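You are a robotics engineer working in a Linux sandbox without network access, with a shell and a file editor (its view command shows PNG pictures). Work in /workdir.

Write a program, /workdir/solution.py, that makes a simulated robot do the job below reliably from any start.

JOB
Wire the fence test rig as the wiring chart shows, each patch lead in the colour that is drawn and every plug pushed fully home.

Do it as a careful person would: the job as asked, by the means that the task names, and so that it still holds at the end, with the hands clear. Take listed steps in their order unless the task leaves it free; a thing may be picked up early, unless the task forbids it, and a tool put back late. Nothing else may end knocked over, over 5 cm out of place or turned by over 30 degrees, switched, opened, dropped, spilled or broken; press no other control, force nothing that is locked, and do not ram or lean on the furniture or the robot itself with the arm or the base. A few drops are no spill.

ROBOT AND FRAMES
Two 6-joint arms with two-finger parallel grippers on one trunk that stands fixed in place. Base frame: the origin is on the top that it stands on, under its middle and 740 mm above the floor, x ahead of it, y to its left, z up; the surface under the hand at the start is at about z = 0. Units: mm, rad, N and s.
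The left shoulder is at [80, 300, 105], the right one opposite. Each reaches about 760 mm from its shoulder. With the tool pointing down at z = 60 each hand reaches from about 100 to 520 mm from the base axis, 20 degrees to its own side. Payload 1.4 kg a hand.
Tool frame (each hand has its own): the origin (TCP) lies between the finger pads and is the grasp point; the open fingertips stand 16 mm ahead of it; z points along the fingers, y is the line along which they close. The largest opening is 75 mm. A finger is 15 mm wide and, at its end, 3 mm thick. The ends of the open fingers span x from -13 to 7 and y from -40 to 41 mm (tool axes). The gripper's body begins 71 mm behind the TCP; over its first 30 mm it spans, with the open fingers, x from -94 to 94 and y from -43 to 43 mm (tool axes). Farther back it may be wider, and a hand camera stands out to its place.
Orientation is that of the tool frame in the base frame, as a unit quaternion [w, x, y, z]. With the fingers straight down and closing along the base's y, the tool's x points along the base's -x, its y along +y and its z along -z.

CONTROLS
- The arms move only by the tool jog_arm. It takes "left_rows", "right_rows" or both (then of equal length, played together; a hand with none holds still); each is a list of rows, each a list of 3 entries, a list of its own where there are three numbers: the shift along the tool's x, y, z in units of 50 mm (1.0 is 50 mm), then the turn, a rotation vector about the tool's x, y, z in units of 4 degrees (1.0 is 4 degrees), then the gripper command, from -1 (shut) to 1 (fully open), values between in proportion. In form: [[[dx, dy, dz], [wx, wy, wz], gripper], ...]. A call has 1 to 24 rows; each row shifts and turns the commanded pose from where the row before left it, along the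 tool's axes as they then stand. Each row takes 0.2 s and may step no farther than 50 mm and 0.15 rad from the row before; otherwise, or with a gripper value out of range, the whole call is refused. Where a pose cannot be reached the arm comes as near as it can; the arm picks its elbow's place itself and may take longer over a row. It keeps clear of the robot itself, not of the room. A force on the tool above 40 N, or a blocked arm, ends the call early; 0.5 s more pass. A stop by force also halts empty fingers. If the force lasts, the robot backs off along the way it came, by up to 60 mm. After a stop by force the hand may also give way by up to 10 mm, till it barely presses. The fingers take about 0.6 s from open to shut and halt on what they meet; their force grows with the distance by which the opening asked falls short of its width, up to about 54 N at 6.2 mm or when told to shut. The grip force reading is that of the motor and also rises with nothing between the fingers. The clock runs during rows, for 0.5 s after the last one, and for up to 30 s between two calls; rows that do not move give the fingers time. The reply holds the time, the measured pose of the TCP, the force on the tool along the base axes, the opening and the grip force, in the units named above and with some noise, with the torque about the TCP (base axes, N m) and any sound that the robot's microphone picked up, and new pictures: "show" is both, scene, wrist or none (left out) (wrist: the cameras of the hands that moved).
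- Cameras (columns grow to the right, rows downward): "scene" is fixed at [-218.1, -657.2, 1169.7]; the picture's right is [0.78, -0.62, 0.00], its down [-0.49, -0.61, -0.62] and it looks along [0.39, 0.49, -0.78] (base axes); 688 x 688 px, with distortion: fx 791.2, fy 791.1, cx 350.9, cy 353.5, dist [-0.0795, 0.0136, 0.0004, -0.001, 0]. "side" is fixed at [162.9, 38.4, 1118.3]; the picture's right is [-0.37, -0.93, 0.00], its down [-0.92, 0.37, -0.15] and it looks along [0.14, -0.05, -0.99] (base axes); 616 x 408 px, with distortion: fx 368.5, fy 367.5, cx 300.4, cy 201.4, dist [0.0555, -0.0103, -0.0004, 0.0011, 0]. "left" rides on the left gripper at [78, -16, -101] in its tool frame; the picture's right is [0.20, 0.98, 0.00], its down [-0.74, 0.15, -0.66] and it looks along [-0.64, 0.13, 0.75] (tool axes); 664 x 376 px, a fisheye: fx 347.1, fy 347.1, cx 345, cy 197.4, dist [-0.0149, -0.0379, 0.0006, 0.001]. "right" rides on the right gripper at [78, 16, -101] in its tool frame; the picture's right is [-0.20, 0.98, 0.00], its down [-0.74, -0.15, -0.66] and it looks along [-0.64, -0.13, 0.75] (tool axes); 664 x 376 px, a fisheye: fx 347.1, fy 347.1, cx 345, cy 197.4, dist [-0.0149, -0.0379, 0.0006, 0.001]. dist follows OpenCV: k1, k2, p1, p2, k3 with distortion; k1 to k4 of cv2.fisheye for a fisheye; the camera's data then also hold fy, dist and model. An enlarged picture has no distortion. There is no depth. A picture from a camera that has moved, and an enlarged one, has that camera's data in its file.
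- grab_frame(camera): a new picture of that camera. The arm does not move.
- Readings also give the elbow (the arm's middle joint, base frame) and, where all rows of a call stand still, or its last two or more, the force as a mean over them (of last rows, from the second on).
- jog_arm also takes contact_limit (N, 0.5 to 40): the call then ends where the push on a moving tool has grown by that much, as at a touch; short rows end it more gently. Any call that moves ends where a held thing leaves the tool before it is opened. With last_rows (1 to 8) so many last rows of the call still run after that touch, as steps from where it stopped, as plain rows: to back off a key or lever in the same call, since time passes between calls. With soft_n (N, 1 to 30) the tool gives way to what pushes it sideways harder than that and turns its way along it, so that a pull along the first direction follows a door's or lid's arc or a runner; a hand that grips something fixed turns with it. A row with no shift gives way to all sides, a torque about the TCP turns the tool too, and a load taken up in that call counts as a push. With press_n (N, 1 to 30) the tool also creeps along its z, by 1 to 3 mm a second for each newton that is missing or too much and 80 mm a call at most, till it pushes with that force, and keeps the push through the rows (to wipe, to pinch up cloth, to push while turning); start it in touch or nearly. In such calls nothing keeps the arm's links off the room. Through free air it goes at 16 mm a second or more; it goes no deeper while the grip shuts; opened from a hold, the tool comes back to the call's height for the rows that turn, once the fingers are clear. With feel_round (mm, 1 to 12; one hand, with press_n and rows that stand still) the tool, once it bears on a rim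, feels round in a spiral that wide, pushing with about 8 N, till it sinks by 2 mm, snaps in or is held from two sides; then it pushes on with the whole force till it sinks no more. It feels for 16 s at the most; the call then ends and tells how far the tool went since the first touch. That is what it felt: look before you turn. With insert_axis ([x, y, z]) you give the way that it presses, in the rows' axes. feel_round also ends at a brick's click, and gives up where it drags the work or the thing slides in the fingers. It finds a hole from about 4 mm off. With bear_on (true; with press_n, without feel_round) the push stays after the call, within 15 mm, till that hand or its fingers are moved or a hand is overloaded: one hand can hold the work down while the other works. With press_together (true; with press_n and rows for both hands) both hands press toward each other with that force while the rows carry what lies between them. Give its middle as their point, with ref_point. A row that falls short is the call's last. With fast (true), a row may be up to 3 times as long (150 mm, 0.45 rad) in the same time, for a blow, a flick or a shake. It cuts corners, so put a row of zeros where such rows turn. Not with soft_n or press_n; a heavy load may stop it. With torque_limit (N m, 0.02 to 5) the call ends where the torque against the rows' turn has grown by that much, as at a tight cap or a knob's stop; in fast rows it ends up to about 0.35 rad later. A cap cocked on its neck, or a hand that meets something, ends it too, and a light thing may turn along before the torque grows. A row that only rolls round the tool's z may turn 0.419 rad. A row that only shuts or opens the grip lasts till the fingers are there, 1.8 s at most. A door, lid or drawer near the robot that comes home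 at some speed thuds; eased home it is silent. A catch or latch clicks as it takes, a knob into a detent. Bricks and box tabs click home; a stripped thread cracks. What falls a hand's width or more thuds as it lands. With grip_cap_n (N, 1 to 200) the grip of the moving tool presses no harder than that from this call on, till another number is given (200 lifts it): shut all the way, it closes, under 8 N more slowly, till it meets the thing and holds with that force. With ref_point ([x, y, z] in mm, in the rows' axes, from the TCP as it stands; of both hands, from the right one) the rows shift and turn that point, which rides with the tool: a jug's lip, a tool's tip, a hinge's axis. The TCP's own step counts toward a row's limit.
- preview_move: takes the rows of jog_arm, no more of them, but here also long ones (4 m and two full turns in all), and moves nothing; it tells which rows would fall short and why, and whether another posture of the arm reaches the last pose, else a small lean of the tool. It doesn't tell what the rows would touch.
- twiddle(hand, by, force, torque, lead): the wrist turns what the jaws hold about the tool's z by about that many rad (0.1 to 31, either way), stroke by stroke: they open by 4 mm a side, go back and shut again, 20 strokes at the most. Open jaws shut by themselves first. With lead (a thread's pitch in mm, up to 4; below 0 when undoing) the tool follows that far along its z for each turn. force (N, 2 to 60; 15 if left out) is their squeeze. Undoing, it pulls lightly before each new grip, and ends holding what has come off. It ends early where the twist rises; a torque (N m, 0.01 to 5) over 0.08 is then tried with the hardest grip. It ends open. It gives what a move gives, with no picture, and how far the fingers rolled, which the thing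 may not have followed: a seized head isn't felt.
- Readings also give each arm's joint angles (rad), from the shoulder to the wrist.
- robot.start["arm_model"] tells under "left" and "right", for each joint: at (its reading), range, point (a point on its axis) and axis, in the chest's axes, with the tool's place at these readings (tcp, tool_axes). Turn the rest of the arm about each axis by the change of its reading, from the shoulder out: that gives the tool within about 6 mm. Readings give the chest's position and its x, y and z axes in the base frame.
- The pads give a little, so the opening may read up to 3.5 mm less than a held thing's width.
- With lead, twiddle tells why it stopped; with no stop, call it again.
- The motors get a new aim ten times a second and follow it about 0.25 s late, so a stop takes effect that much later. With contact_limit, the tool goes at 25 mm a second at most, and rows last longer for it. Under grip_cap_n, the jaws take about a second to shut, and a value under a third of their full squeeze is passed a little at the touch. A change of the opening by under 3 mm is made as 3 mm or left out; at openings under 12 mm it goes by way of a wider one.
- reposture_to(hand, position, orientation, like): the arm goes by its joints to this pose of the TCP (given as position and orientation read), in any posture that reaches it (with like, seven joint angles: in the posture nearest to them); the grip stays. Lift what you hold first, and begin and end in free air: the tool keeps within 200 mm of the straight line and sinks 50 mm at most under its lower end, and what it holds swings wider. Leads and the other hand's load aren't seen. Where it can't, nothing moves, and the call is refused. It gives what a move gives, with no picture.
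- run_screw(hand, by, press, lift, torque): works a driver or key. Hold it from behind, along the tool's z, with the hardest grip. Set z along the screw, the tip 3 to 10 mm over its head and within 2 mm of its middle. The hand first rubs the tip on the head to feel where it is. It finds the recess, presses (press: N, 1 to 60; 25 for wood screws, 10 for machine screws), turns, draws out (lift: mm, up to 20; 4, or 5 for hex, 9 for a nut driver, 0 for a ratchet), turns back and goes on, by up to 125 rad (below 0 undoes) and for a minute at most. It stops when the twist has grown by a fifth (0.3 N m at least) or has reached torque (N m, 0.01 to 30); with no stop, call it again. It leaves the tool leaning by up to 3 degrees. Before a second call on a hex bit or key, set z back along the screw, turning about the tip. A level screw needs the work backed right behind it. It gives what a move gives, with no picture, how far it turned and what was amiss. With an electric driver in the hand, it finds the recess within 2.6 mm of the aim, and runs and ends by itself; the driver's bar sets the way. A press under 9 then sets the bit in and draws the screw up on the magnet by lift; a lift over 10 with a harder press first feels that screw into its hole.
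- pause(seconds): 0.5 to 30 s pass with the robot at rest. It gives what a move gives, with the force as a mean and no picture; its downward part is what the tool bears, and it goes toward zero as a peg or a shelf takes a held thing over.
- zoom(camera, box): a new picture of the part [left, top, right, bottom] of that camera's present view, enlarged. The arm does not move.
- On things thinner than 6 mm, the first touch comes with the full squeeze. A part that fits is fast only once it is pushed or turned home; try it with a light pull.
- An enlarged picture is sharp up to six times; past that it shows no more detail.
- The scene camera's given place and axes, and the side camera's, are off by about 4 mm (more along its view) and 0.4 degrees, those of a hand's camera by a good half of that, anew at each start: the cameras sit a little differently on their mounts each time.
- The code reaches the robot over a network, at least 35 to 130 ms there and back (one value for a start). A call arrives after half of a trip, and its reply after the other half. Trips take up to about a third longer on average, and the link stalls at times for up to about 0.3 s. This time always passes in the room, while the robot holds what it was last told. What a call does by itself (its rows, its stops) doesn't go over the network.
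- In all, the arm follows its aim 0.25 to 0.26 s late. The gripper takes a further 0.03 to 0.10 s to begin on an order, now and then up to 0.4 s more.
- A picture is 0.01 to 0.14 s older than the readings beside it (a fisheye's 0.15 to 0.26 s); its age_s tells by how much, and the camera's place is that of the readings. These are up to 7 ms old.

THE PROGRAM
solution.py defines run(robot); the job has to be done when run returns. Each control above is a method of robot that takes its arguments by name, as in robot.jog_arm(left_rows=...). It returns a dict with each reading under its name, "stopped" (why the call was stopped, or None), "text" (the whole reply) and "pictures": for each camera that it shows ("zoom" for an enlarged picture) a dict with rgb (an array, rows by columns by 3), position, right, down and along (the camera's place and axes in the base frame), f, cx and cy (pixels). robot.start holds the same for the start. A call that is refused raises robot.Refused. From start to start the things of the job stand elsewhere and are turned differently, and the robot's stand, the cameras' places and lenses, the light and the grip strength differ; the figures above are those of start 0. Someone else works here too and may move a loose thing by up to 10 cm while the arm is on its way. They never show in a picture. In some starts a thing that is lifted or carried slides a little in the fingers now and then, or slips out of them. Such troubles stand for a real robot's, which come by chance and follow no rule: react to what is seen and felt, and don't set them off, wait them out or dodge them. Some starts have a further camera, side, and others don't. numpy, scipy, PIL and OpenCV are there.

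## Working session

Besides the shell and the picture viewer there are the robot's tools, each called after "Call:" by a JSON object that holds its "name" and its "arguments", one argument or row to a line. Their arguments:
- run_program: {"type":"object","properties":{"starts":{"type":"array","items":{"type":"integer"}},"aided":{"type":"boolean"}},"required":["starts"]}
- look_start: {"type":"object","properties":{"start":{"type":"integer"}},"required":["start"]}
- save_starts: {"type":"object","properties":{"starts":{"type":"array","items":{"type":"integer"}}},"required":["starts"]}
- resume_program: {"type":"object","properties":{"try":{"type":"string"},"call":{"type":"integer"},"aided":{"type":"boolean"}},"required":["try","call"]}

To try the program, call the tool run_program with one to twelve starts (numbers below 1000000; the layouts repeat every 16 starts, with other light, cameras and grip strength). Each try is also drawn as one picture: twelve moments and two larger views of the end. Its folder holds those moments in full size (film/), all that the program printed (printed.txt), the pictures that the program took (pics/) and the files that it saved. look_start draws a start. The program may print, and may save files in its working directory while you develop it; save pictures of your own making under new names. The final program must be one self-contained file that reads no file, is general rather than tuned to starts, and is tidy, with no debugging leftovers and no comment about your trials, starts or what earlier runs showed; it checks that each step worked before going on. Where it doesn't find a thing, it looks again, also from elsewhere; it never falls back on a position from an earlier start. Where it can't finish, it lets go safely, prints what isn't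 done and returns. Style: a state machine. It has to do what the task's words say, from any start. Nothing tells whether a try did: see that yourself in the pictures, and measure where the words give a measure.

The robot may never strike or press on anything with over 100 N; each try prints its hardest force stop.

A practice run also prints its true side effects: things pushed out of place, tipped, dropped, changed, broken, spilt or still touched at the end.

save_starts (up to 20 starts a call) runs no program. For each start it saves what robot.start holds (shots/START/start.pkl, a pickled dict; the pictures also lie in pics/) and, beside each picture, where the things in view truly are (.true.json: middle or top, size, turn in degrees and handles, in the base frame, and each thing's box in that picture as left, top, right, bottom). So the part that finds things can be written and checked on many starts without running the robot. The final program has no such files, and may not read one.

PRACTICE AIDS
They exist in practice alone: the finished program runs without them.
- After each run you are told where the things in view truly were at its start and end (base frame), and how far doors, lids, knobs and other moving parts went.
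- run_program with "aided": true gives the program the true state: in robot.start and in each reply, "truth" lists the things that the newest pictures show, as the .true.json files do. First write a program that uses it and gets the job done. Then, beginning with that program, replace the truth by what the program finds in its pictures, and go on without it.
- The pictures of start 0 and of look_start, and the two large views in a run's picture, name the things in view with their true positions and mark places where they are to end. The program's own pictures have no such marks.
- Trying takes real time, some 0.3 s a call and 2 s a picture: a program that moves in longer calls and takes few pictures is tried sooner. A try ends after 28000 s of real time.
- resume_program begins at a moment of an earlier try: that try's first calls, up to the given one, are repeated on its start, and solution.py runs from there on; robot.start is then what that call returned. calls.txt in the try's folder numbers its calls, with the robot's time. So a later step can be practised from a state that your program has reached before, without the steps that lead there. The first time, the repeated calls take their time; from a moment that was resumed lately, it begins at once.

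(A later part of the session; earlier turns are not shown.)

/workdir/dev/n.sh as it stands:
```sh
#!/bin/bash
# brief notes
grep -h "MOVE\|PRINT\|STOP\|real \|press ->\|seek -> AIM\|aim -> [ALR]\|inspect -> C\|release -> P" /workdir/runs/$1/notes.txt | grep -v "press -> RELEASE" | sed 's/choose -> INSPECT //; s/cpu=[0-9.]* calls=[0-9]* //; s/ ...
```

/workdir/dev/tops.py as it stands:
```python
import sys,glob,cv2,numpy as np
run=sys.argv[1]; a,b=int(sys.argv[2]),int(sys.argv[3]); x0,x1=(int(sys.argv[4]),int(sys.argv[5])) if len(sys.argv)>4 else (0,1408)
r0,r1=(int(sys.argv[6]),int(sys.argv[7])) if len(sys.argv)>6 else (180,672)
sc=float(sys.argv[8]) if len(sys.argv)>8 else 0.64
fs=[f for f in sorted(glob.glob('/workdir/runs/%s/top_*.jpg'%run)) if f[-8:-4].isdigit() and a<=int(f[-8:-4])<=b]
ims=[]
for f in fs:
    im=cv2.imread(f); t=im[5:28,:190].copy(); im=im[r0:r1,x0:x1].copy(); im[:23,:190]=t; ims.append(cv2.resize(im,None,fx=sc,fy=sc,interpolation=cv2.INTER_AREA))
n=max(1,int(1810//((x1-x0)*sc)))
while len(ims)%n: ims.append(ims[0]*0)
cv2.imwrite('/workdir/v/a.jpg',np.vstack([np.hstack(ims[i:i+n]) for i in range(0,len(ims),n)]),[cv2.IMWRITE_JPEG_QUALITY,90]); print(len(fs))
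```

Call:
{"name": "run_program", "arguments": {
  "starts": [65,71,61,64,58,59,60,62]
}}

```text
start 65: the program ran to its end; ended at 3176 s after 1318 calls; force stops 0; side effects: none; picture: runs/028_start65/film.png
truly, at the start (base frame, mm): red patch lead middle [321.0, 219.0, 3.0]; red plug middle [425.0, 256.0, 7.0], turned -84.0 degrees; red plug middle [430.0, 207.0, 7.0], turned -79.0 degrees; black patch lead middle [228.0, 287.0, 3.0]; black plug middle [307.0, 365.0, 7.0], turned -59.0 degrees; black plug middle [333.0, 322.0, 7.0], turned -59.0 degrees; red patch lead middle [283.0, 15.0, 3.0]; red plug middle [385.0, 57.0, 7.0], turned -81.0 degrees; red plug middle [393.0, 8.0, 7.0], turned -81.0 degrees; black patch lead middle [275.0, 145.0, 3.0]; black plug middle [382.0, 170.0, 7.0], turned -89.0 degrees; black plug middle [383.0, 120.0, 7.0], turned -91.0 degrees; red patch lead middle [311.0, -309.0, 3.0]; red plug middle [407.0, -255.0, 7.0], turned -74.0 degrees; red plug middle [421.0, -303.0, 7.0], turned -74.0 degrees; black patch lead middle [287.0, -84.0, 3.0]
truly, at the end (base frame, mm): red patch lead middle [366.0, 111.0, 18.0]; red plug middle [464.0, 202.0, 35.0], turned -90.0 degrees; red plug middle [464.0, 22.0, 35.0], turned -90.0 degrees; black patch lead middle [372.0, 167.0, 19.0]; black plug middle [464.0, 278.0, 35.0], turned -90.0 degrees; black plug middle [464.0, 56.0, 35.0], turned -90.0 degrees; red patch lead middle [372.0, 200.0, 20.0]; red plug middle [464.0, 312.0, 35.0], turned -90.0 degrees; red plug middle [464.0, 90.0, 35.0], turned -90.0 degrees; black patch lead middle [366.0, 77.0, 18.0]; black plug middle [464.0, 168.0, 35.0], turned -90.0 degrees; black plug middle [464.0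, -12.0, 35.0], turned -90.0 degrees; red patch lead middle [362.0, -119.0, 18.0]; red plug middle [464.0, -46.0, 35.0], turned -90.0 degrees; red plug middle [464.0, -193.0, 35.0], turned -90.0 degrees; black patch lead middle [402.0, -121.0, 76.0]
[838] Could not make out a black plug
[1053] Could not make out a black plug
[1318] Not fully wired: OUT - to ENERGISER - (black)

start 71: the program ran to its end; ended at 1552 s after 668 calls; force stops 0; side effects: none; picture: runs/028_start71/film.png
truly, at the start (base frame, mm): red patch lead middle [190.0, 301.0, 4.0]; red plug middle [286.0, 351.0, 7.0], turned -76.0 degrees; red plug middle [302.0, 306.0, 8.0], turned -78.0 degrees; black patch lead middle [294.0, 377.0, 3.0]; black plug middle [383.0, 356.0, 7.0], turned -90.0 degrees; black plug middle [383.0, 306.0, 7.0], turned -90.0 degrees; red patch lead middle [254.0, 128.0, 3.0]; red plug middle [364.0, 141.0, 7.0], turned -96.0 degrees; red plug middle [358.0, 92.0, 7.0], turned -96.0 degrees; black patch lead middle [184.0, 270.0, 4.0]; black plug middle [310.0, 249.0, 7.0], turned -108.0 degrees; black plug middle [245.0, 193.0, 8.0], turned -117.0 degrees; red patch lead middle [211.0, -146.0, 4.0]; red plug middle [319.0, -162.0, 8.0], turned -109.0 degrees; red plug middle [302.0, -210.0, 7.0], turned -114.0 degrees; black patch lead middle [265.0, 39.0, 3.0]
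truly, at the end (base frame, mm): red patch lead middle [315.0, 211.0, 18.0]; red plug middle [414.0, 302.0, 35.0], turned -90.0 degrees; red plug middle [414.0, 122.0, 35.0], turned -90.0 degrees; black patch lead middle [328.0, 278.0, 20.0]; black plug middle [414.0, 378.0, 35.0], turned -90.0 degrees; black plug middle [414.0, 156.0, 35.0], turned -90.0 degrees; red patch lead middle [311.0, -21.0, 20.0]; red plug middle [414.0, 54.0, 35.0], turned -90.0 degrees; red plug middle [414.0, -93.0, 35.0], turned -91.0 degrees; black patch lead middle [316.0, 177.0, 17.0]; black plug middle [414.0, 268.0, 35.0], turned -90.0 degrees; black plug middle [414.0, 88.0, 35.0], turned -90.0 degrees; red patch lead middle [322.0, 299.0, 19.0]; red plug middle [414.0, 412.0, 35.0], turned -90.0 degrees; red plug middle [414.0, 190.0, 35.0], turned -90.0 degrees; black patch lead middle [308.0, -21.0, 18.0]
[430] inspect: no clear way for the left arm
[668] The rig is wired as the chart shows.

start 61: the program ran to its end; ended at 1940 s after 851 calls; force stops 0; side effects: none; picture: runs/028_start61/film.png
truly, at the start (base frame, mm): red patch lead middle [135.0, 83.0, 3.0]; red plug middle [245.0, 94.0, 8.0], turned -98.0 degrees; red plug middle [238.0, 39.0, 7.0], turned -101.0 degrees; black patch lead middle [189.0, 196.0, 3.0]; black plug middle [265.0, 275.0, 7.0], turned -57.0 degrees; black plug middle [292.0, 233.0, 7.0], turned -57.0 degrees; red patch lead middle [204.0, -44.0, 3.0]; red plug middle [314.0, -32.0, 7.0], turned -97.0 degrees; red plug middle [307.0, -82.0, 7.0], turned -97.0 degrees; black patch lead middle [255.0, 79.0, 3.0]; black plug middle [365.0, 69.0, 7.0], turned -108.0 degrees; black plug middle [349.0, 21.0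, 7.0], turned -109.0 degrees; red patch lead middle [251.0, -332.0, 4.0]; red plug middle [360.0, -350.0, 7.0], turned -112.0 degrees; red plug middle [342.0, -396.0, 7.0], turned -112.0 degrees; black patch lead middle [222.0, -171.0, 3.0]
truly, at the end (base frame, mm): red patch lead middle [311.0, -220.0, 20.0]; red plug middle [414.0, -146.0, 35.0], turned -91.0 degrees; red plug middle [414.0, -293.0, 35.0], turned -90.0 degrees; black patch lead middle [322.0, 68.0, 21.0]; black plug middle [414.0, 178.0, 35.0], turned -90.0 degrees; black plug middle [414.0, -44.0, 35.0], turned -90.0 degrees; red patch lead middle [322.0, 101.0, 22.0]; red plug middle [414.0, 212.0, 35.0], turned -90.0 degrees; red plug middle [414.0, -10.0, 35.0], turned -90.0 degrees; black patch lead middle [316.0, -21.0, 18.0]; black plug middle [414.0, 68.0, 35.0], turned -90.0 degrees; black plug middle [414.0, -112.0, 35.0], turned -90.0 degrees; red patch lead middle [320.0, 17.0, 16.0]; red plug middle [414.0, -78.0, 35.0], turned 90.0 degrees; red plug middle [414.0, 102.0, 35.0], turned 90.0 degrees; black patch lead middle [308.0, -221.0, 17.0]
[851] The rig is wired as the chart shows.

start 64: the program ran to its end; ended at 1813 s after 780 calls; force stops 0; side effects: none; picture: runs/028_start64/film.png
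truly, at the start (base frame, mm): red patch lead middle [206.0, 272.0, 3.0]; red plug middle [314.0, 252.0, 7.0], turned -114.0 degrees; red plug middle [294.0, 207.0, 7.0], turned -114.0 degrees; black patch lead middle [282.0, 417.0, 3.0]; black plug middle [393.0, 415.0, 7.0], turned -104.0 degrees; black plug middle [380.0, 366.0, 7.0], turned -104.0 degrees; red patch lead middle [230.0, -12.0, 5.0]; red plug middle [322.0, 47.0, 7.0], turned -68.0 degrees; red plug middle [339.0, 4.0, 7.0], turned -73.0 degrees; black patch lead middle [270.0, 125.0, 3.0]; black plug middle [370.0, 172.0, 7.0], turned -78.0 degrees; black plug middle [381.0, 124.0, 7.0], turned -78.0 degrees; red patch lead middle [252.0, -293.0, 6.0]; red plug middle [349.0, -243.0, 7.0], turned -74.0 degrees; red plug middle [362.0, -284.0, 8.0], turned -77.0 degrees; black patch lead middle [247.0, -49.0, 3.0]
truly, at the end (base frame, mm): red patch lead middle [323.0, 201.0, 18.0]; red plug middle [414.0, 312.0, 35.0], turned -90.0 degrees; red plug middle [414.0, 90.0, 35.0], turned -90.0 degrees; black patch lead middle [323.0, 167.0, 19.0]; black plug middle [414.0, 278.0, 35.0], turned -90.0 degrees; black plug middle [414.0, 56.0, 35.0], turned -90.0 degrees; red patch lead middle [316.0, 112.0, 18.0]; red plug middle [414.0, 202.0, 35.0], turned -90.0 degrees; red plug middle [414.0, 22.0, 35.0], turned -90.0 degrees; black patch lead middle [315.0, 78.0, 19.0]; black plug middle [414.0, 168.0, 35.0], turned -90.0 degrees; black plug middle [414.0, -12.0, 35.0], turned -90.0 degrees; red patch lead middle [311.0, -121.0, 20.0]; red plug middle [414.0, -46.0, 35.0], turned -90.0 degrees; red plug middle [414.0, -193.0, 35.0], turned -90.0 degrees; black patch lead middle [308.0,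 -120.0, 17.0]
[780] The rig is wired as the chart shows.

start 58: the program ran to its end; ended at 1313 s after 597 calls; force stops 0; side effects: none; picture: runs/028_start58/film.png
truly, at the start (base frame, mm): red patch lead middle [237.0, 319.0, 3.0]; red plug middle [347.0, 322.0, 7.0], turned -102.0 degrees; red plug middle [337.0, 273.0, 7.0], turned -102.0 degrees; black patch lead middle [390.0, 405.0, 3.0]; black plug middle [475.0, 475.0, 7.0], turned -64.0 degrees; black plug middle [497.0, 430.0, 7.0], turned -64.0 degrees; red patch lead middle [290.0, 109.0, 3.0]; red plug middle [399.0, 95.0, 7.0], turned -111.0 degrees; red plug middle [381.0, 48.0, 7.0], turned -111.0 degrees; black patch lead middle [319.0, 231.0, 3.0]; black plug middle [424.0, 265.0, 7.0], turned -85.0 degrees; black plug middle [428.0, 215.0, 7.0], turned -85.0 degrees; red patch lead middle [208.0, -140.0, 3.0]; red plug middle [317.0, -125.0, 7.0], turned -96.0 degrees; red plug middle [312.0, -175.0, 8.0], turned -96.0 degrees; black patch lead middle [285.0, -46.0, 3.0]
truly, at the end (base frame, mm): red patch lead middle [366.0, 162.0, 18.0]; red plug middle [464.0, 252.0, 35.0], turned -90.0 degrees; red plug middle [464.0, 72.0, 35.0], turned -90.0 degrees; black patch lead middle [372.0, 217.0, 19.0]; black plug middle [464.0, 328.0, 35.0], turned -90.0 degrees; black plug middle [464.0, 106.0, 35.0], turned -90.0 degrees; red patch lead middle [372.0, 251.0, 20.0]; red plug middle [464.0, 362.0, 35.0], turned -90.0 degrees; red plug middle [464.0, 140.0, 35.0], turned -90.0 degrees; black patch lead middle [366.0, 127.0, 18.0]; black plug middle [464.0, 218.0, 35.0], turned -89.0 degrees; black plug middle [464.0, 38.0, 35.0], turned -90.0 degrees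; red patch lead middle [361.0, -70.0, 21.0]; red plug middle [464.0, 4.0, 35.0], turned -90.0 degrees; red plug middle [464.0, -143.0, 35.0], turned -90.0 degrees; black patch lead middle [358.0, -67.0, 18.0]
[597] The rig is wired as the chart shows.

start 59: the program ran to its end; ended at 1722 s after 727 calls; force stops 0; side effects: none; picture: runs/028_start59/film.png
truly, at the start (base frame, mm): red patch lead middle [249.0, 120.0, 6.0]; red plug middle [357.0, 144.0, 7.0], turned -87.0 degrees; red plug middle [354.0, 118.0, 7.0], turned -76.0 degrees; black patch lead middle [253.0, 185.0, 3.0]; black plug middle [342.0, 250.0, 7.0], turned -67.0 degrees; black plug middle [361.0, 204.0, 7.0], turned -68.0 degrees; red patch lead middle [301.0, -88.0, 3.0]; red plug middle [408.0, -60.0, 7.0], turned -89.0 degrees; red plug middle [409.0, -110.0, 7.0], turned -89.0 degrees; black patch lead middle [233.0, 52.0, 4.0]; black plug middle [341.0, 54.0, 7.0], turned -104.0 degrees; black plug middle [335.0, 4.0, 8.0], turned -101.0 degrees; red patch lead middle [308.0, -372.0, 3.0]; red plug middle [418.0, -367.0, 7.0], turned -99.0 degrees; red plug middle [409.0, -415.0, 7.0], turned -100.0 degrees; black patch lead middle [276.0, -163.0, 3.0]
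truly, at the end (base frame, mm): red patch lead middle [372.0, 100.0, 18.0]; red plug middle [464.0, 212.0, 34.0], turned -90.0 degrees; red plug middle [464.0, -10.0, 35.0], turned -90.0 degrees; black patch lead middle [373.0, 67.0, 18.0]; black plug middle [464.0, 178.0, 35.0], turned -89.0 degrees; black plug middle [464.0, -44.0, 35.0], turned -90.0 degrees; red patch lead middle [361.0, -220.0, 21.0]; red plug middle [464.0, -146.0, 35.0], turned -90.0 degrees; red plug middle [464.0, -293.0, 35.0], turned -90.0 degrees; black patch lead middle [368.0, -18.0, 15.0]; black plug middle [464.0, 68.0, 35.0], turned -90.0 degrees; black plug middle [464.0, -112.0, 35.0], turned -90.0 degrees; red patch lead middle [367.0, 7.0, 18.0]; red plug middle [464.0, 102.0, 35.0], turned -90.0 degrees; red plug middle [464.0, -78.0, 35.0], turned -90.0 degrees; black patch lead middle [358.0, -221.0, 18.0]
[188] Got no clean hold of a red plug
[727] The rig is wired as the chart shows.

start 60: the program ran to its end; ended at 1555 s after 692 calls; force stops 0; side effects: none; picture: runs/028_start60/film.png
truly, at the start (base frame, mm): red patch lead middle [255.0, 123.0, 5.0]; red plug middle [360.0, 91.0, 8.0], turned -120.0 degrees; red plug middle [338.0, 52.0, 8.0], turned -122.0 degrees; black patch lead middle [243.0, 103.0, 4.0]; black plug middle [312.0, 189.0, 8.0], turned -53.0 degrees; black plug middle [343.0, 149.0, 8.0], turned -51.0 degrees; red patch lead middle [270.0, -85.0, 3.0]; red plug middle [380.0, -91.0, 7.0], turned -106.0 degrees; red plug middle [366.0, -139.0, 7.0], turned -106.0 degrees; black patch lead middle [301.0, -1.0, 3.0]; black plug middle [410.0, 14.0, 7.0], turned -95.0 degrees; black plug middle [406.0, -36.0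, 7.0], turned -95.0 degrees; red patch lead middle [290.0, -416.0, 3.0]; red plug middle [396.0, -385.0, 7.0], turned -87.0 degrees; red plug middle [398.0, -435.0, 7.0], turned -87.0 degrees; black patch lead middle [310.0, -210.0, 3.0]
truly, at the end (base frame, mm): red patch lead middle [365.0, -38.0, 18.0]; red plug middle [464.0, 52.0, 35.0], turned -89.0 degrees; red plug middle [464.0, -128.0, 35.0], turned -90.0 degrees; black patch lead middle [373.0, 14.0, 22.0]; black plug middle [464.0, -94.0, 35.0], turned 90.0 degrees; black plug middle [464.0, 128.0, 35.0], turned 90.0 degrees; red patch lead middle [372.0, 51.0, 21.0]; red plug middle [464.0, 162.0, 35.0], turned -90.0 degrees; red plug middle [464.0, -60.0, 35.0], turned -90.0 degrees; black patch lead middle [366.0, -72.0, 18.0]; black plug middle [464.0, 18.0, 35.0], turned -90.0 degrees; black plug middle [464.0, -162.0, 35.0], turned -90.0 degrees; red patch lead middle [362.0, -267.0, 17.0]; red plug middle [464.0, -196.0, 35.0], turned -90.0 degrees; red plug middle [464.0, -343.0, 35.0], turned -90.0 degrees; black patch lead middle [358.0, -271.0, 19.0]
[692] The rig is wired as the chart shows.

start 62: the program ran to its end; ended at 1344 s after 610 calls; force stops 0; side effects: none; picture: runs/028_start62/film.png
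truly, at the start (base frame, mm): red patch lead middle [215.0, 280.0, 3.0]; red plug middle [317.0, 322.0, 7.0], turned -81.0 degrees; red plug middle [325.0, 273.0, 7.0], turned -81.0 degrees; black patch lead middle [225.0, 409.0, 3.0]; black plug middle [332.0, 434.0, 7.0], turned -90.0 degrees; black plug middle [332.0, 384.0, 7.0], turned -90.0 degrees; red patch lead middle [254.0, 121.0, 3.0]; red plug middle [371.0, 118.0, 7.0], turned -104.0 degrees; red plug middle [345.0, 70.0, 7.0], turned -101.0 degrees; black patch lead middle [245.0, 144.0, 6.0]; black plug middle [337.0, 209.0, 7.0], turned -69.0 degrees; black plug middle [352.0, 161.0, 8.0], turned -68.0 degrees; red patch lead middle [269.0, -243.0, 3.0]; red plug middle [366.0, -189.0, 7.0], turned -74.0 degrees; red plug middle [380.0, -237.0, 7.0], turned -74.0 degrees; black patch lead middle [202.0, -1.0, 3.0]
truly, at the end (base frame, mm): red patch lead middle [322.0, 250.0, 22.0]; red plug middle [414.0, 362.0, 35.0], turned -89.0 degrees; red plug middle [414.0, 140.0, 35.0], turned -90.0 degrees; black patch lead middle [308.0, -70.0, 19.0]; black plug middle [414.0, -30.0, 35.0], turned -91.0 degrees; black plug middle [414.0, -109.0, 35.0], turned -90.0 degrees; red patch lead middle [316.0, 161.0, 18.0]; red plug middle [414.0, 252.0, 35.0], turned -90.0 degrees; red plug middle [414.0, 72.0, 35.0], turned -90.0 degrees; black patch lead middle [322.0, 217.0, 21.0]; black plug middle [414.0, 328.0, 35.0], turned -90.0 degrees; black plug middle [414.0, 106.0, 35.0], turned -90.0 degrees; red patch lead middle [312.0, -70.0, 17.0]; red plug middle [414.0, 4.0, 35.0], turned -90.0 degrees; red plug middle [414.0, -143.0, 35.0], turned -90.0 degrees; black patch lead middle [315.0,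 128.0, 19.0]
[610] The rig is wired as the chart shows.
```

```bash
cd /workdir; bash dev/n.sh 028_start65 | cut -c1-130; for s in 71 61 64 58 59 60 62; do echo $s $(grep -c MOVE runs/028_start$s/notes.txt) $(grep -h proud runs/028_start$s/notes.txt | awk '{print $NF}' | sort -n | tail -2) $(grep -c thud runs/028_start$s/notes.txt); done
```

```text
[61] t=127 MOVE 1: right yellow end 0 u=432 hd=-1 -> None RELAY u=795 d=190 hd=4 tilt 0.7 False
[94] t=221 MOVE 2: left red end 0 u=254 hd=14 -> None RELAY u=-165 d=-50 hd=4 tilt 0.7 False
[116] t=286 MOVE 3: left black end 1 u=192 hd=2 -> BAT - 
[139] t=337 MOVE 4: left black end 0 u=141 hd=53 -> BATTERY - 
[162] t=393 MOVE 5: left red end 1 u=107 hd=15 -> BAT + 
[187] t=447 MOVE 6: left red end 0 u=71 hd=56 -> BATTERY + 
[212] t=500 MOVE 7: right red end 0 u=566 hd=21 -> OUT + 
[238] t=559 MOVE 8: right red end 1 u=586 hd=-52 -> ENERGISER + 
[261] t=608 MOVE 9: right green end 0 u=675 hd=8 -> ENERGISER EARTH 
[286] t=662 MOVE 10: right green end 1 u=721 hd=-42 -> METER EARTH 
[311] t=718 MOVE 11: right yellow end 1 u=850 hd=-10 -> None RELAY u=760 d=168 hd=-19 tilt 0.7 False
[331] t=773 MOVE 12: right yellow end 0 u=727 hd=-13 -> ENERGISER FENCE 
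[354] t=823 MOVE 13: right yellow end 1 u=764 hd=-72 -> METER FENCE 
[380] t=880 MOVE 14: left black end 0 u=-54 hd=33 -> None RELAY u=47 d=124 hd=-19 tilt 0.0 False
[404] t=946 MOVE 15: left black end 1 u=76 hd=-7 -> PV - 
[429] t=1000 MOVE 16: left black end 0 u=52 hd=60 -> SOLAR - 
[455] t=1063 MOVE 17: right black end 0 u=865 hd=-16 -> None RELAY u=383 d=216 hd=27 tilt 0.7 False
[479] t=1121 MOVE 18: right black end 0 u=388 hd=47 -> None RELAY u=308 d=216 hd=27 tilt 0.7 False
[499] t=1170 MOVE 19: right black end 0 u=305 hd=45 -> None RELAY u=383 d=216 hd=27 tilt 0.7 False
[520] t=1219 MOVE 20: left red end 0 u=-166 hd=2 -> None RELAY u=138 d=216 hd=27 tilt 0.7 False
[543] t=1281 MOVE 21: left red end 1 u=218 hd=0 -> PV + 
[567] t=1332 MOVE 22: left red end 0 u=102 hd=84 -> None shift u=-0 d=127 hd=48 tilt 0.3 False
[585] t=1369 MOVE 23: left red end 0 u=0 hd=75 -> SOLAR + 
[613] t=1430 MOVE 24: right black end 0 u=391 hd=52 -> None RELAY u=383 d=216 hd=27 tilt 0.7 False
[636] t=1493 MOVE 25: right black end 0 u=385 hd=45 -> None RELAY u=308 d=216 hd=27 tilt 0.7 False
[656] t=1540 MOVE 26: right black end 0 u=308 hd=41 -> None RELAY u=383 d=216 hd=27 tilt 0.7 False
[677] t=1589 MOVE 27: right black end 0 u=390 hd=52 -> None RELAY u=433 d=196 hd=-19 tilt 0.7 False
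[698] t=1638 MOVE 28: right black end 0 u=433 hd=-14 -> None RELAY u=308 d=216 hd=27 tilt 0.7 False
[719] t=1696 MOVE 29: right black end 1 u=320 hd=57 -> None RELAY u=480 d=216 hd=-19 tilt 0.7 False
[740] t=1752 MOVE 30: left black end 1 u=406 hd=-68 -> None RELAY u=355 d=196 hd=27 tilt 0.7 False
[746] inspect -> CHOOSE t=1769 
[746] t=1769 MOVE 31: left black end 0 u=484 hd=5 -> None RELAY u=308 d=216 hd=27 tilt 0.3 False
[767] t=1828 MOVE 32: left black end 0 u=308 hd=30 -> None RELAY u=358 d=216 hd=27 tilt 0.7 False
[788] t=1885 MOVE 33: left black end 0 u=361 hd=29 -> None RELAY u=408 d=196 hd=-19 tilt 0.7 False
[812] t=1943 MOVE 34: left black end 1 u=317 hd=-91 -> None RELAY u=480 d=240 hd=-19 tilt 0.7 False
[834] t=2000 MOVE 35: left black end 0 u=503 hd=-47 -> None RELAY u=408 d=196 hd=-19 tilt 0.7 False
[838] PRINT Could not make out a black plug
[847] t=2036 MOVE 36: left black end 0 u=503 hd=-44 -> None RELAY u=408 d=196 hd=-19 tilt 0.7 False
[870] t=2099 MOVE 37: right black end 1 u=407 hd=-24 -> None RELAY u=355 d=196 hd=27 tilt 0.7 False
[892] t=2163 MOVE 38: right black end 0 u=276 hd=91 -> None RELAY u=433 d=220 hd=-19 tilt 0.7 False
[913] t=2216 MOVE 39: left black end 0 u=435 hd=-21 -> None RELAY u=308 d=216 hd=27 tilt 0.7 False
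[936] t=2274 MOVE 40: left black end 0 u=330 hd=-8 -> None RELAY u=433 d=220 hd=-19 tilt 0.7 False
[957] t=2329 MOVE 41: left black end 0 u=441 hd=-23 -> None RELAY u=508 d=172 hd=-19 tilt 0.7 False
[978] t=2390 MOVE 42: left black end 0 u=506 hd=-22 -> None RELAY u=308 d=216 hd=27 tilt 0.7 False
[1001] t=2449 MOVE 43: right black end 1 u=311 hd=4 -> None RELAY u=765 d=190 hd=4 tilt 0.7 False
[1023] t=2518 MOVE 44: right black end 0 u=741 hd=37 -> None RELAY u=358 d=216 hd=27 tilt 0.7 False
[1047] t=2588 MOVE 45: left black end 0 u=355 hd=33 -> None RELAY u=433 d=220 hd=-19 tilt 0.7 False
[1053] PRINT Could not make out a black plug
[1062] t=2635 MOVE 46: right black end 0 u=359 hd=30 -> OUT - 
[1087] t=2692 MOVE 47: left black end 1 u=532 hd=-126 -> None shift u=471 d=211 hd=-12 tilt 0.7 False
[1108] t=2739 MOVE 48: left black end 1 u=474 hd=-85 -> None shift u=519 d=187 hd=-12 tilt 0.7 False
[1127] t=2785 MOVE 49: left black end 1 u=513 hd=-73 -> None shift u=399 d=211 hd=-12 tilt 0.7 False
[1148] t=2832 MOVE 50: left black end 1 u=400 hd=-95 -> None shift u=471 d=211 hd=-12 tilt 0.7 False
[1166] t=2877 MOVE 51: left black end 1 u=478 hd=-75 -> None shift u=519 d=187 hd=-12 tilt 0.7 False
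[1187] t=2928 MOVE 52: right black end 1 u=517 hd=-63 -> ENERGISER - 
[1294] STOP stopped in row 10 (right hand): the arm was blocked []
[1318] PRINT Not fully wired: OUT - to ENERGISER - (black)
[1318] real 4536 s, cpu 529 s, 357 MB
71 26 0.06 0.12 0
61 29 1.49 1.86 0
64 27 0.10 0.24 0
58 22 0.01 0.12 0
59 28 0.29 0.36 0
60 25 -0.02 -0.01 0
62 23 -0.03 0.35 0
```

View /workdir/runs/028_start65/film.png

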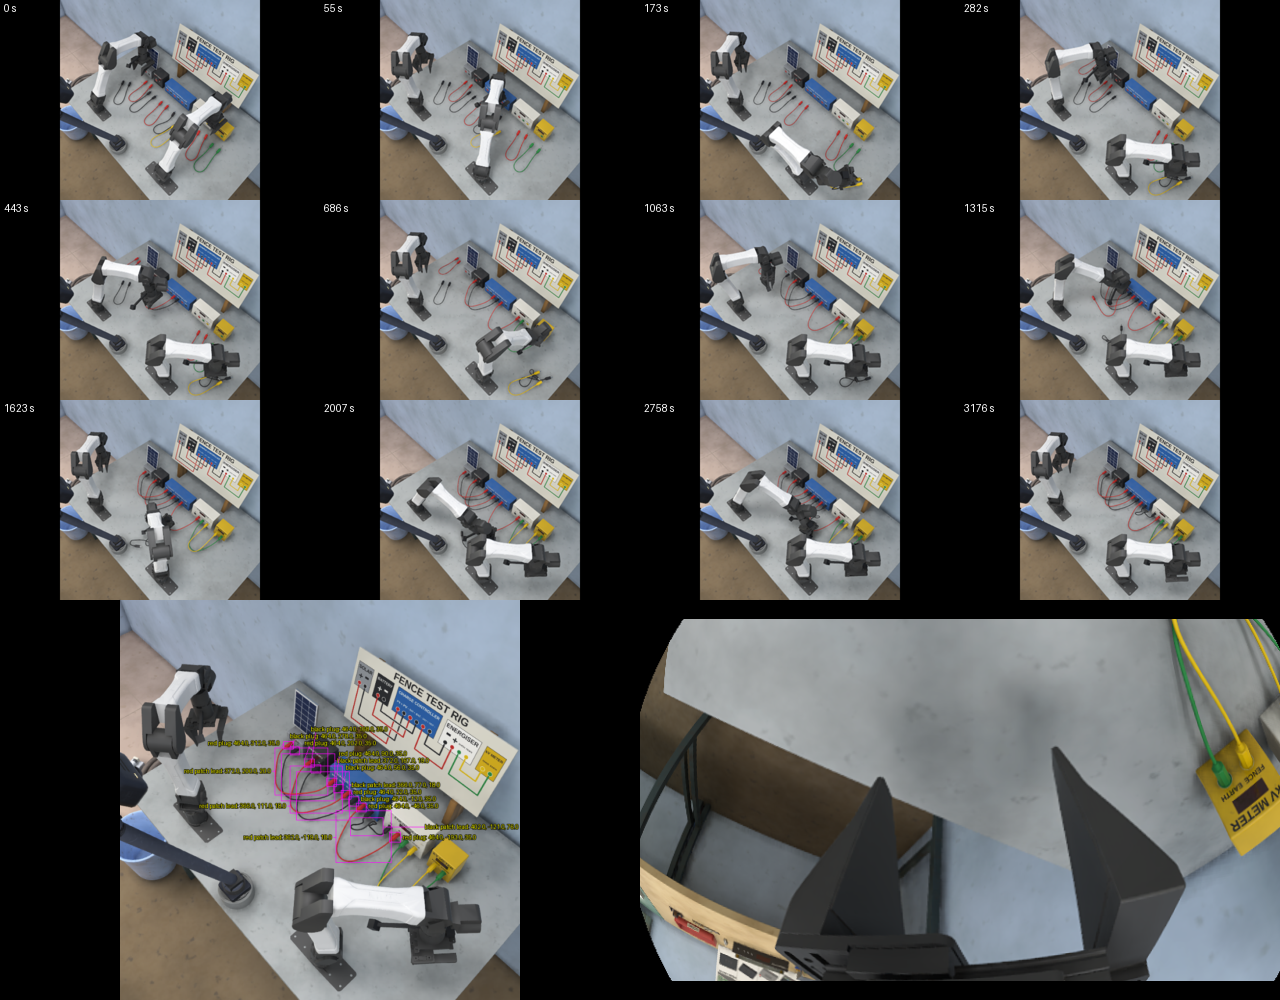

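```bash
cd /workdir; python dev/tops.py 028_start65 60 130 400 1408 180 672 0.6; cp v/a.jpg v/c.jpg; python dev/tops.py 028_start65 450 1190 600 1100 230 672 0.6; awk -F'[][]' '$2>1186' runs/028_start65/notes.txt | grep -v "slide err\|settle\|  ring\|  grip" | cut -c1-140 | head -90
```

```text
4
36
[1187] survey -> CHOOSE t=2928 cpu=3.1 calls=9 
[1187] choose -> INSPECT t=2928 cpu=0.4 calls=0 MOVE 52: right black end 1 u=517 hd=-63 -> ENERGISER - 
[1191]   fit 0.86 black [ 298.6 -190.6   10.1] moved [-4.2 -2.5  3.2] [-4.5 -0.2  0.2] in hand [  6.1  -3.  -33.1]
[1191] inspect -> GRASP t=2936 cpu=0.8 calls=4 
[1195] grasp -> AIM t=2943 cpu=0.0 calls=4 
[1199]   fit 0.89 black [ 436.2 -138.6   36.3] moved [-1.6 -0.1  1.5] [-3.5 -0.2  0.5] in hand [ 9.1 -0.1 -9.9]
[1199] aim -> SEEK t=2954 cpu=2.5 calls=4 tip [-12.6  -0.1   1.5]
[1202]   push (10.0, 10.0, 2) [11.6  0.3  1.9] [-11.04, -2.64, -3.13]
[1202] seek -> PRESS t=2963 cpu=0.1 calls=3 tip [11.6  0.3  1.9]
[1203] heard snap
[1203]   push (12.0, np.float64(26.0), 4) [15.2  0.6  0.6] None
[1203] press -> RELEASE t=2966 cpu=0.0 calls=1 
[1205]   fit 0.88 black [ 463.7 -136.2   35.7] moved [-0.2 -0.3  0.1] [ 0.2  0.3 -0.2] in hand [ 9.  -0.9 -9.8]
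[1206] release -> CHOOSE t=2969 cpu=0.5 calls=3 
[1206] choose -> CHECK t=2969 cpu=0.0 calls=0 
[1209]   fit 0.87 red [434.5 332.1  35.1] moved [ 0.1 -1.5  0.1] [-10.3  -2.3  -1.2] in hand [ 73.   12.7 -47.6]
[1209]   proud SOLAR + -0.40
[1209]   fit 0.85 black [436.4 298.   35.5] moved [-0.1 -1.7  0.5] [-9.4 -0.5  0.2] in hand [ 72.4 -21.5 -47.3]
[1209]   proud SOLAR - -0.09
[1211]   fit 0.79 red [440.5 223.5  35.3] moved [-0.7 -0.3  0.3] [-6.1 -2.2 -0.5] in hand [ 70.7  16.4 -50.1]
[1211]   proud BATTERY + -0.37
[1211]   fit 0.82 black [442.9 189.6  34.9] moved [-0.4 -0.2 -0.1] [-2.2 -2.6 -0.1] in hand [ 70.9 -17.5 -50.4]
[1211]   proud BATTERY - -0.35
[1213]   fit 0.86 red [446.7 111.9  35.6] moved [-1.5  0.   0.6] [-2.3  0.1 -0.2] in hand [ 69.5  16.8 -50.7]
[1213]   proud PV + -0.22
[1213]   fit 0.86 black [449.3  78.3  35.1] moved [-1.   0.3  0.1] [-4.  -0.2 -0.2] in hand [ 70.3 -17.  -51.2]
[1213]   proud PV - -0.21
[1215]   fit 0.84 red [451.6  43.7  35.5] moved [-0.8 -0.4  0.5] [-2.6 -0.  -0.4] in hand [ 71.5  15.5 -48.9]
[1215]   proud BAT + -0.18
[1215]   fit 0.86 black [454.   10.   35.2] moved [-0.6 -0.2  0.2] [-3.7 -0.1 -0.1] in hand [ 71.7 -18.3 -49.1]
[1215]   proud BAT - -0.11
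[1218]   fit 0.81 red [456.5 -22.9  35.3] moved [-0.2  0.9  0.3] [ 0.7 -2.5  0.1] in hand [ 73.2  17.3 -55.8]
[1218]   proud OUT + -0.56
[1218]   fit 0.54 black [458.9 -56.9  34.9] moved [ 0.1  0.8 -0.1] [14.2  0.5  0.6] in hand [ 73.5 -16.7 -55.7]
[1218]   proud OUT - 6.36
[1220]   fit 0.87 black [ 464.5 -137.5   35.6] moved [ 0.7 -1.1  0.6] [-3.1 -0.8 -0. ] in hand [ 71.9  14.  -48.9]
[1220]   proud ENERGISER - -0.18
[1220]   fit 0.84 red [ 466.9 -171.3   35.1] moved [ 0.9 -0.9  0.1] [ 1.3 -2.9  0.2] in hand [ 72.3 -19.8 -49. ]
[1220]   proud ENERGISER + -0.50
[1222]   fit 0.88 green [ 468.6 -205.6   35. ] moved [ 0.5 -1.2  0. ] [-5.1 -3.1 -0.2] in hand [ 72.   12.7 -48.7]
[1222]   proud ENERGISER EARTH -0.42
[1222]   fit 0.88 yellow [ 470.6 -239.3   35.3] moved [ 0.4 -1.   0.3] [-10.6  -1.2  -0.3] in hand [ 71.6 -21.1 -48.2]
[1222]   proud ENERGISER FENCE -0.35
[1224]   fit 0.84 yellow [ 475.7 -319.6   35.1] moved [ 0.5 -4.5  0.1] [ 0.3 -3.4 -0.2] in hand [ 67.  -42.2 -40.9]
[1224]   proud METER FENCE -0.57
[1224]   fit 0.75 green [ 477.6 -353.8   35.4] moved [ 0.3 -4.8  0.4] [-0.8 -2.1  0.5] in hand [ 63.3 -76.  -36.5]
[1224]   proud METER EARTH -0.13
[1224] check -> RESEAT t=3001 cpu=7.0 calls=18 
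[1228]   fit 0.64 black [459.6 -55.9  36.6] moved [0.8 1.3 1.4] [ 5.1 -1.5 -1.5] in hand [  7.9  15.4 -26.8]
[1230] reseat -> RELEASE t=3014 cpu=0.8 calls=6 
[1232]   fit 0.56 black [456.2 -56.2  36.7] moved [-4.6 -2.  -1.7] [-11.3   0.    0.8] in hand [  3.4  -3.  -23.4]
[1233] release -> CHOOSE t=3017 cpu=0.5 calls=3 
[1233] choose -> CHECK t=3017 cpu=0.0 calls=0 
[1236]   fit 0.83 red [434.1 332.3  35.6] moved [-0.3 -1.3  0.6] [-10.6  -0.7  -0.5] in hand [ 70.4  13.8 -53.3]
[1236]   proud SOLAR + -0.09
[1236]   fit 0.83 black [436.5 298.3  35.4] moved [-0.1 -1.3  0.4] [-8.4 -0.6  0.3] in hand [ 70.7 -20.3 -53.2]
[1236]   proud SOLAR - -0.10
[1238]   fit 0.80 red [440.8 223.5  35.1] moved [-0.4 -0.2  0.1] [-6.2 -2.5 -0.5] in hand [ 72.   16.3 -51.4]
[1238]   proud BATTERY + -0.38
[1238]   fit 0.81 black [442.9 189.6  35.3] moved [-0.5 -0.3  0.3] [-3.3 -0.4  0.6] in hand [ 71.9 -17.7 -51.2]
[1238]   proud BATTERY - -0.01
[1240]   fit 0.84 red [447.4 112.1  35.2] moved [-0.8  0.1  0.2] [-2.5 -2.1 -0.5] in hand [ 70.9  17.3 -52.6]
[1240]   proud PV + -0.66
[1240]   fit 0.86 black [449.8  78.4  35.1] moved [-0.4  0.3  0.1] [-3.  -0.5 -0.1] in hand [ 71.3 -16.4 -52.7]
[1240]   proud PV - -0.20
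[1242]   fit 0.82 red [451.7  43.7  35.8] moved [-0.8 -0.4  0.8] [-2.8  0.  -0.4] in hand [ 70.2  16.8 -52.1]
[1242]   proud BAT + -0.25
[1242]   fit 0.85 black [454.4  10.   35.2] moved [-0.2 -0.2  0.2] [-4.6 -0.3 -0.1] in hand [ 70.9 -17.  -52.4]
[1242]   proud BAT - -0.32
[1245]   fit 0.85 red [456.4 -23.2  35.8] moved [-0.2  0.6  0.8] [ 0.  -0.7  0.2] in hand [ 75.6  16.5 -53. ]
[1245]   proud OUT + -0.40
[1245]   fit 0.82 black [457.9 -56.9  35.3] moved [-0.8  0.8  0.3] [ 5.3 -1.5 -0. ] in hand [ 75.2 -17.3 -53.4]
[1245]   proud OUT - 0.72
[1247]   fit 0.73 black [ 465.1 -137.3   35.2] moved [ 1.3 -0.9  0.2] [-0.3 -0.8  0. ] in hand [ 71.3  13.  -45.1]
[1247]   proud ENERGISER - -0.15
[1247]   fit 0.75 red [ 466.8 -171.1   35.2] moved [ 0.9 -0.7  0.2] [ 2.2 -2.3  0.3] in hand [ 70.9 -20.8 -45.3]
[1247]   proud ENERGISER + 0.29
[1249]   fit 0.61 green [ 469.  -206.8   35.4] moved [ 0.8 -2.5  0.4] [-4.4 -1.9  0.4] in hand [ 71.  -5. -51.]
[1249]   proud ENERGISER EARTH -0.39
[1249]   fit 0.73 yellow [ 471.  -240.7   35.5] moved [ 0.7 -2.5  0.5] [-11.   -1.3  -0.1] in hand [ 69.4 -38.9 -49.5]
[1249]   proud ENERGISER FENCE -1.79
[1251]   fit 0.44 yellow [ 481.2 -314.5   35.1] moved [6.3 0.2 0.1] [-3.3 -1.9  1.6] in hand [  59.1 -101.   -31.2]
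[1251]   fit 0.32 green [ 476.7 -348.    34.7] moved [-0.3  1.1 -0.3] [-5.8 -0.7 -0.8] in hand [  45.7 -131.5  -25.2]
[1251] check -> RESEAT t=3049 cpu=6.5 calls=18 
[1255]   fit 0.93 green [ 476.5 -348.5   35.8] moved [-0.6  0.6  0.8] [-0.6 -0.7  0.1] in hand [ 10.4   4.2 -35.9]
[1255] reseat -> RESEAT t=3057 cpu=0.5 calls=4 
[1259]   fit 0.91 yellow [ 474.5 -314.8   35.6] moved [-0.4  0.4  0.6] [-0.2 -0.8 -0. ] in hand [ 10.4   0.6 -34.8]
[1259] reseat -> RESEAT t=3064 cpu=0.6 calls=4 
[1263]   fit 0.85 black [458.8 -57.4  36. ] moved [ 0.8 -0.5  0.7] [20.   0.6 -1. ] in hand [ 14.4   0.4 -32.2]
[1265] reseat -> RELEASE t=3077 cpu=0.7 calls=6 
```

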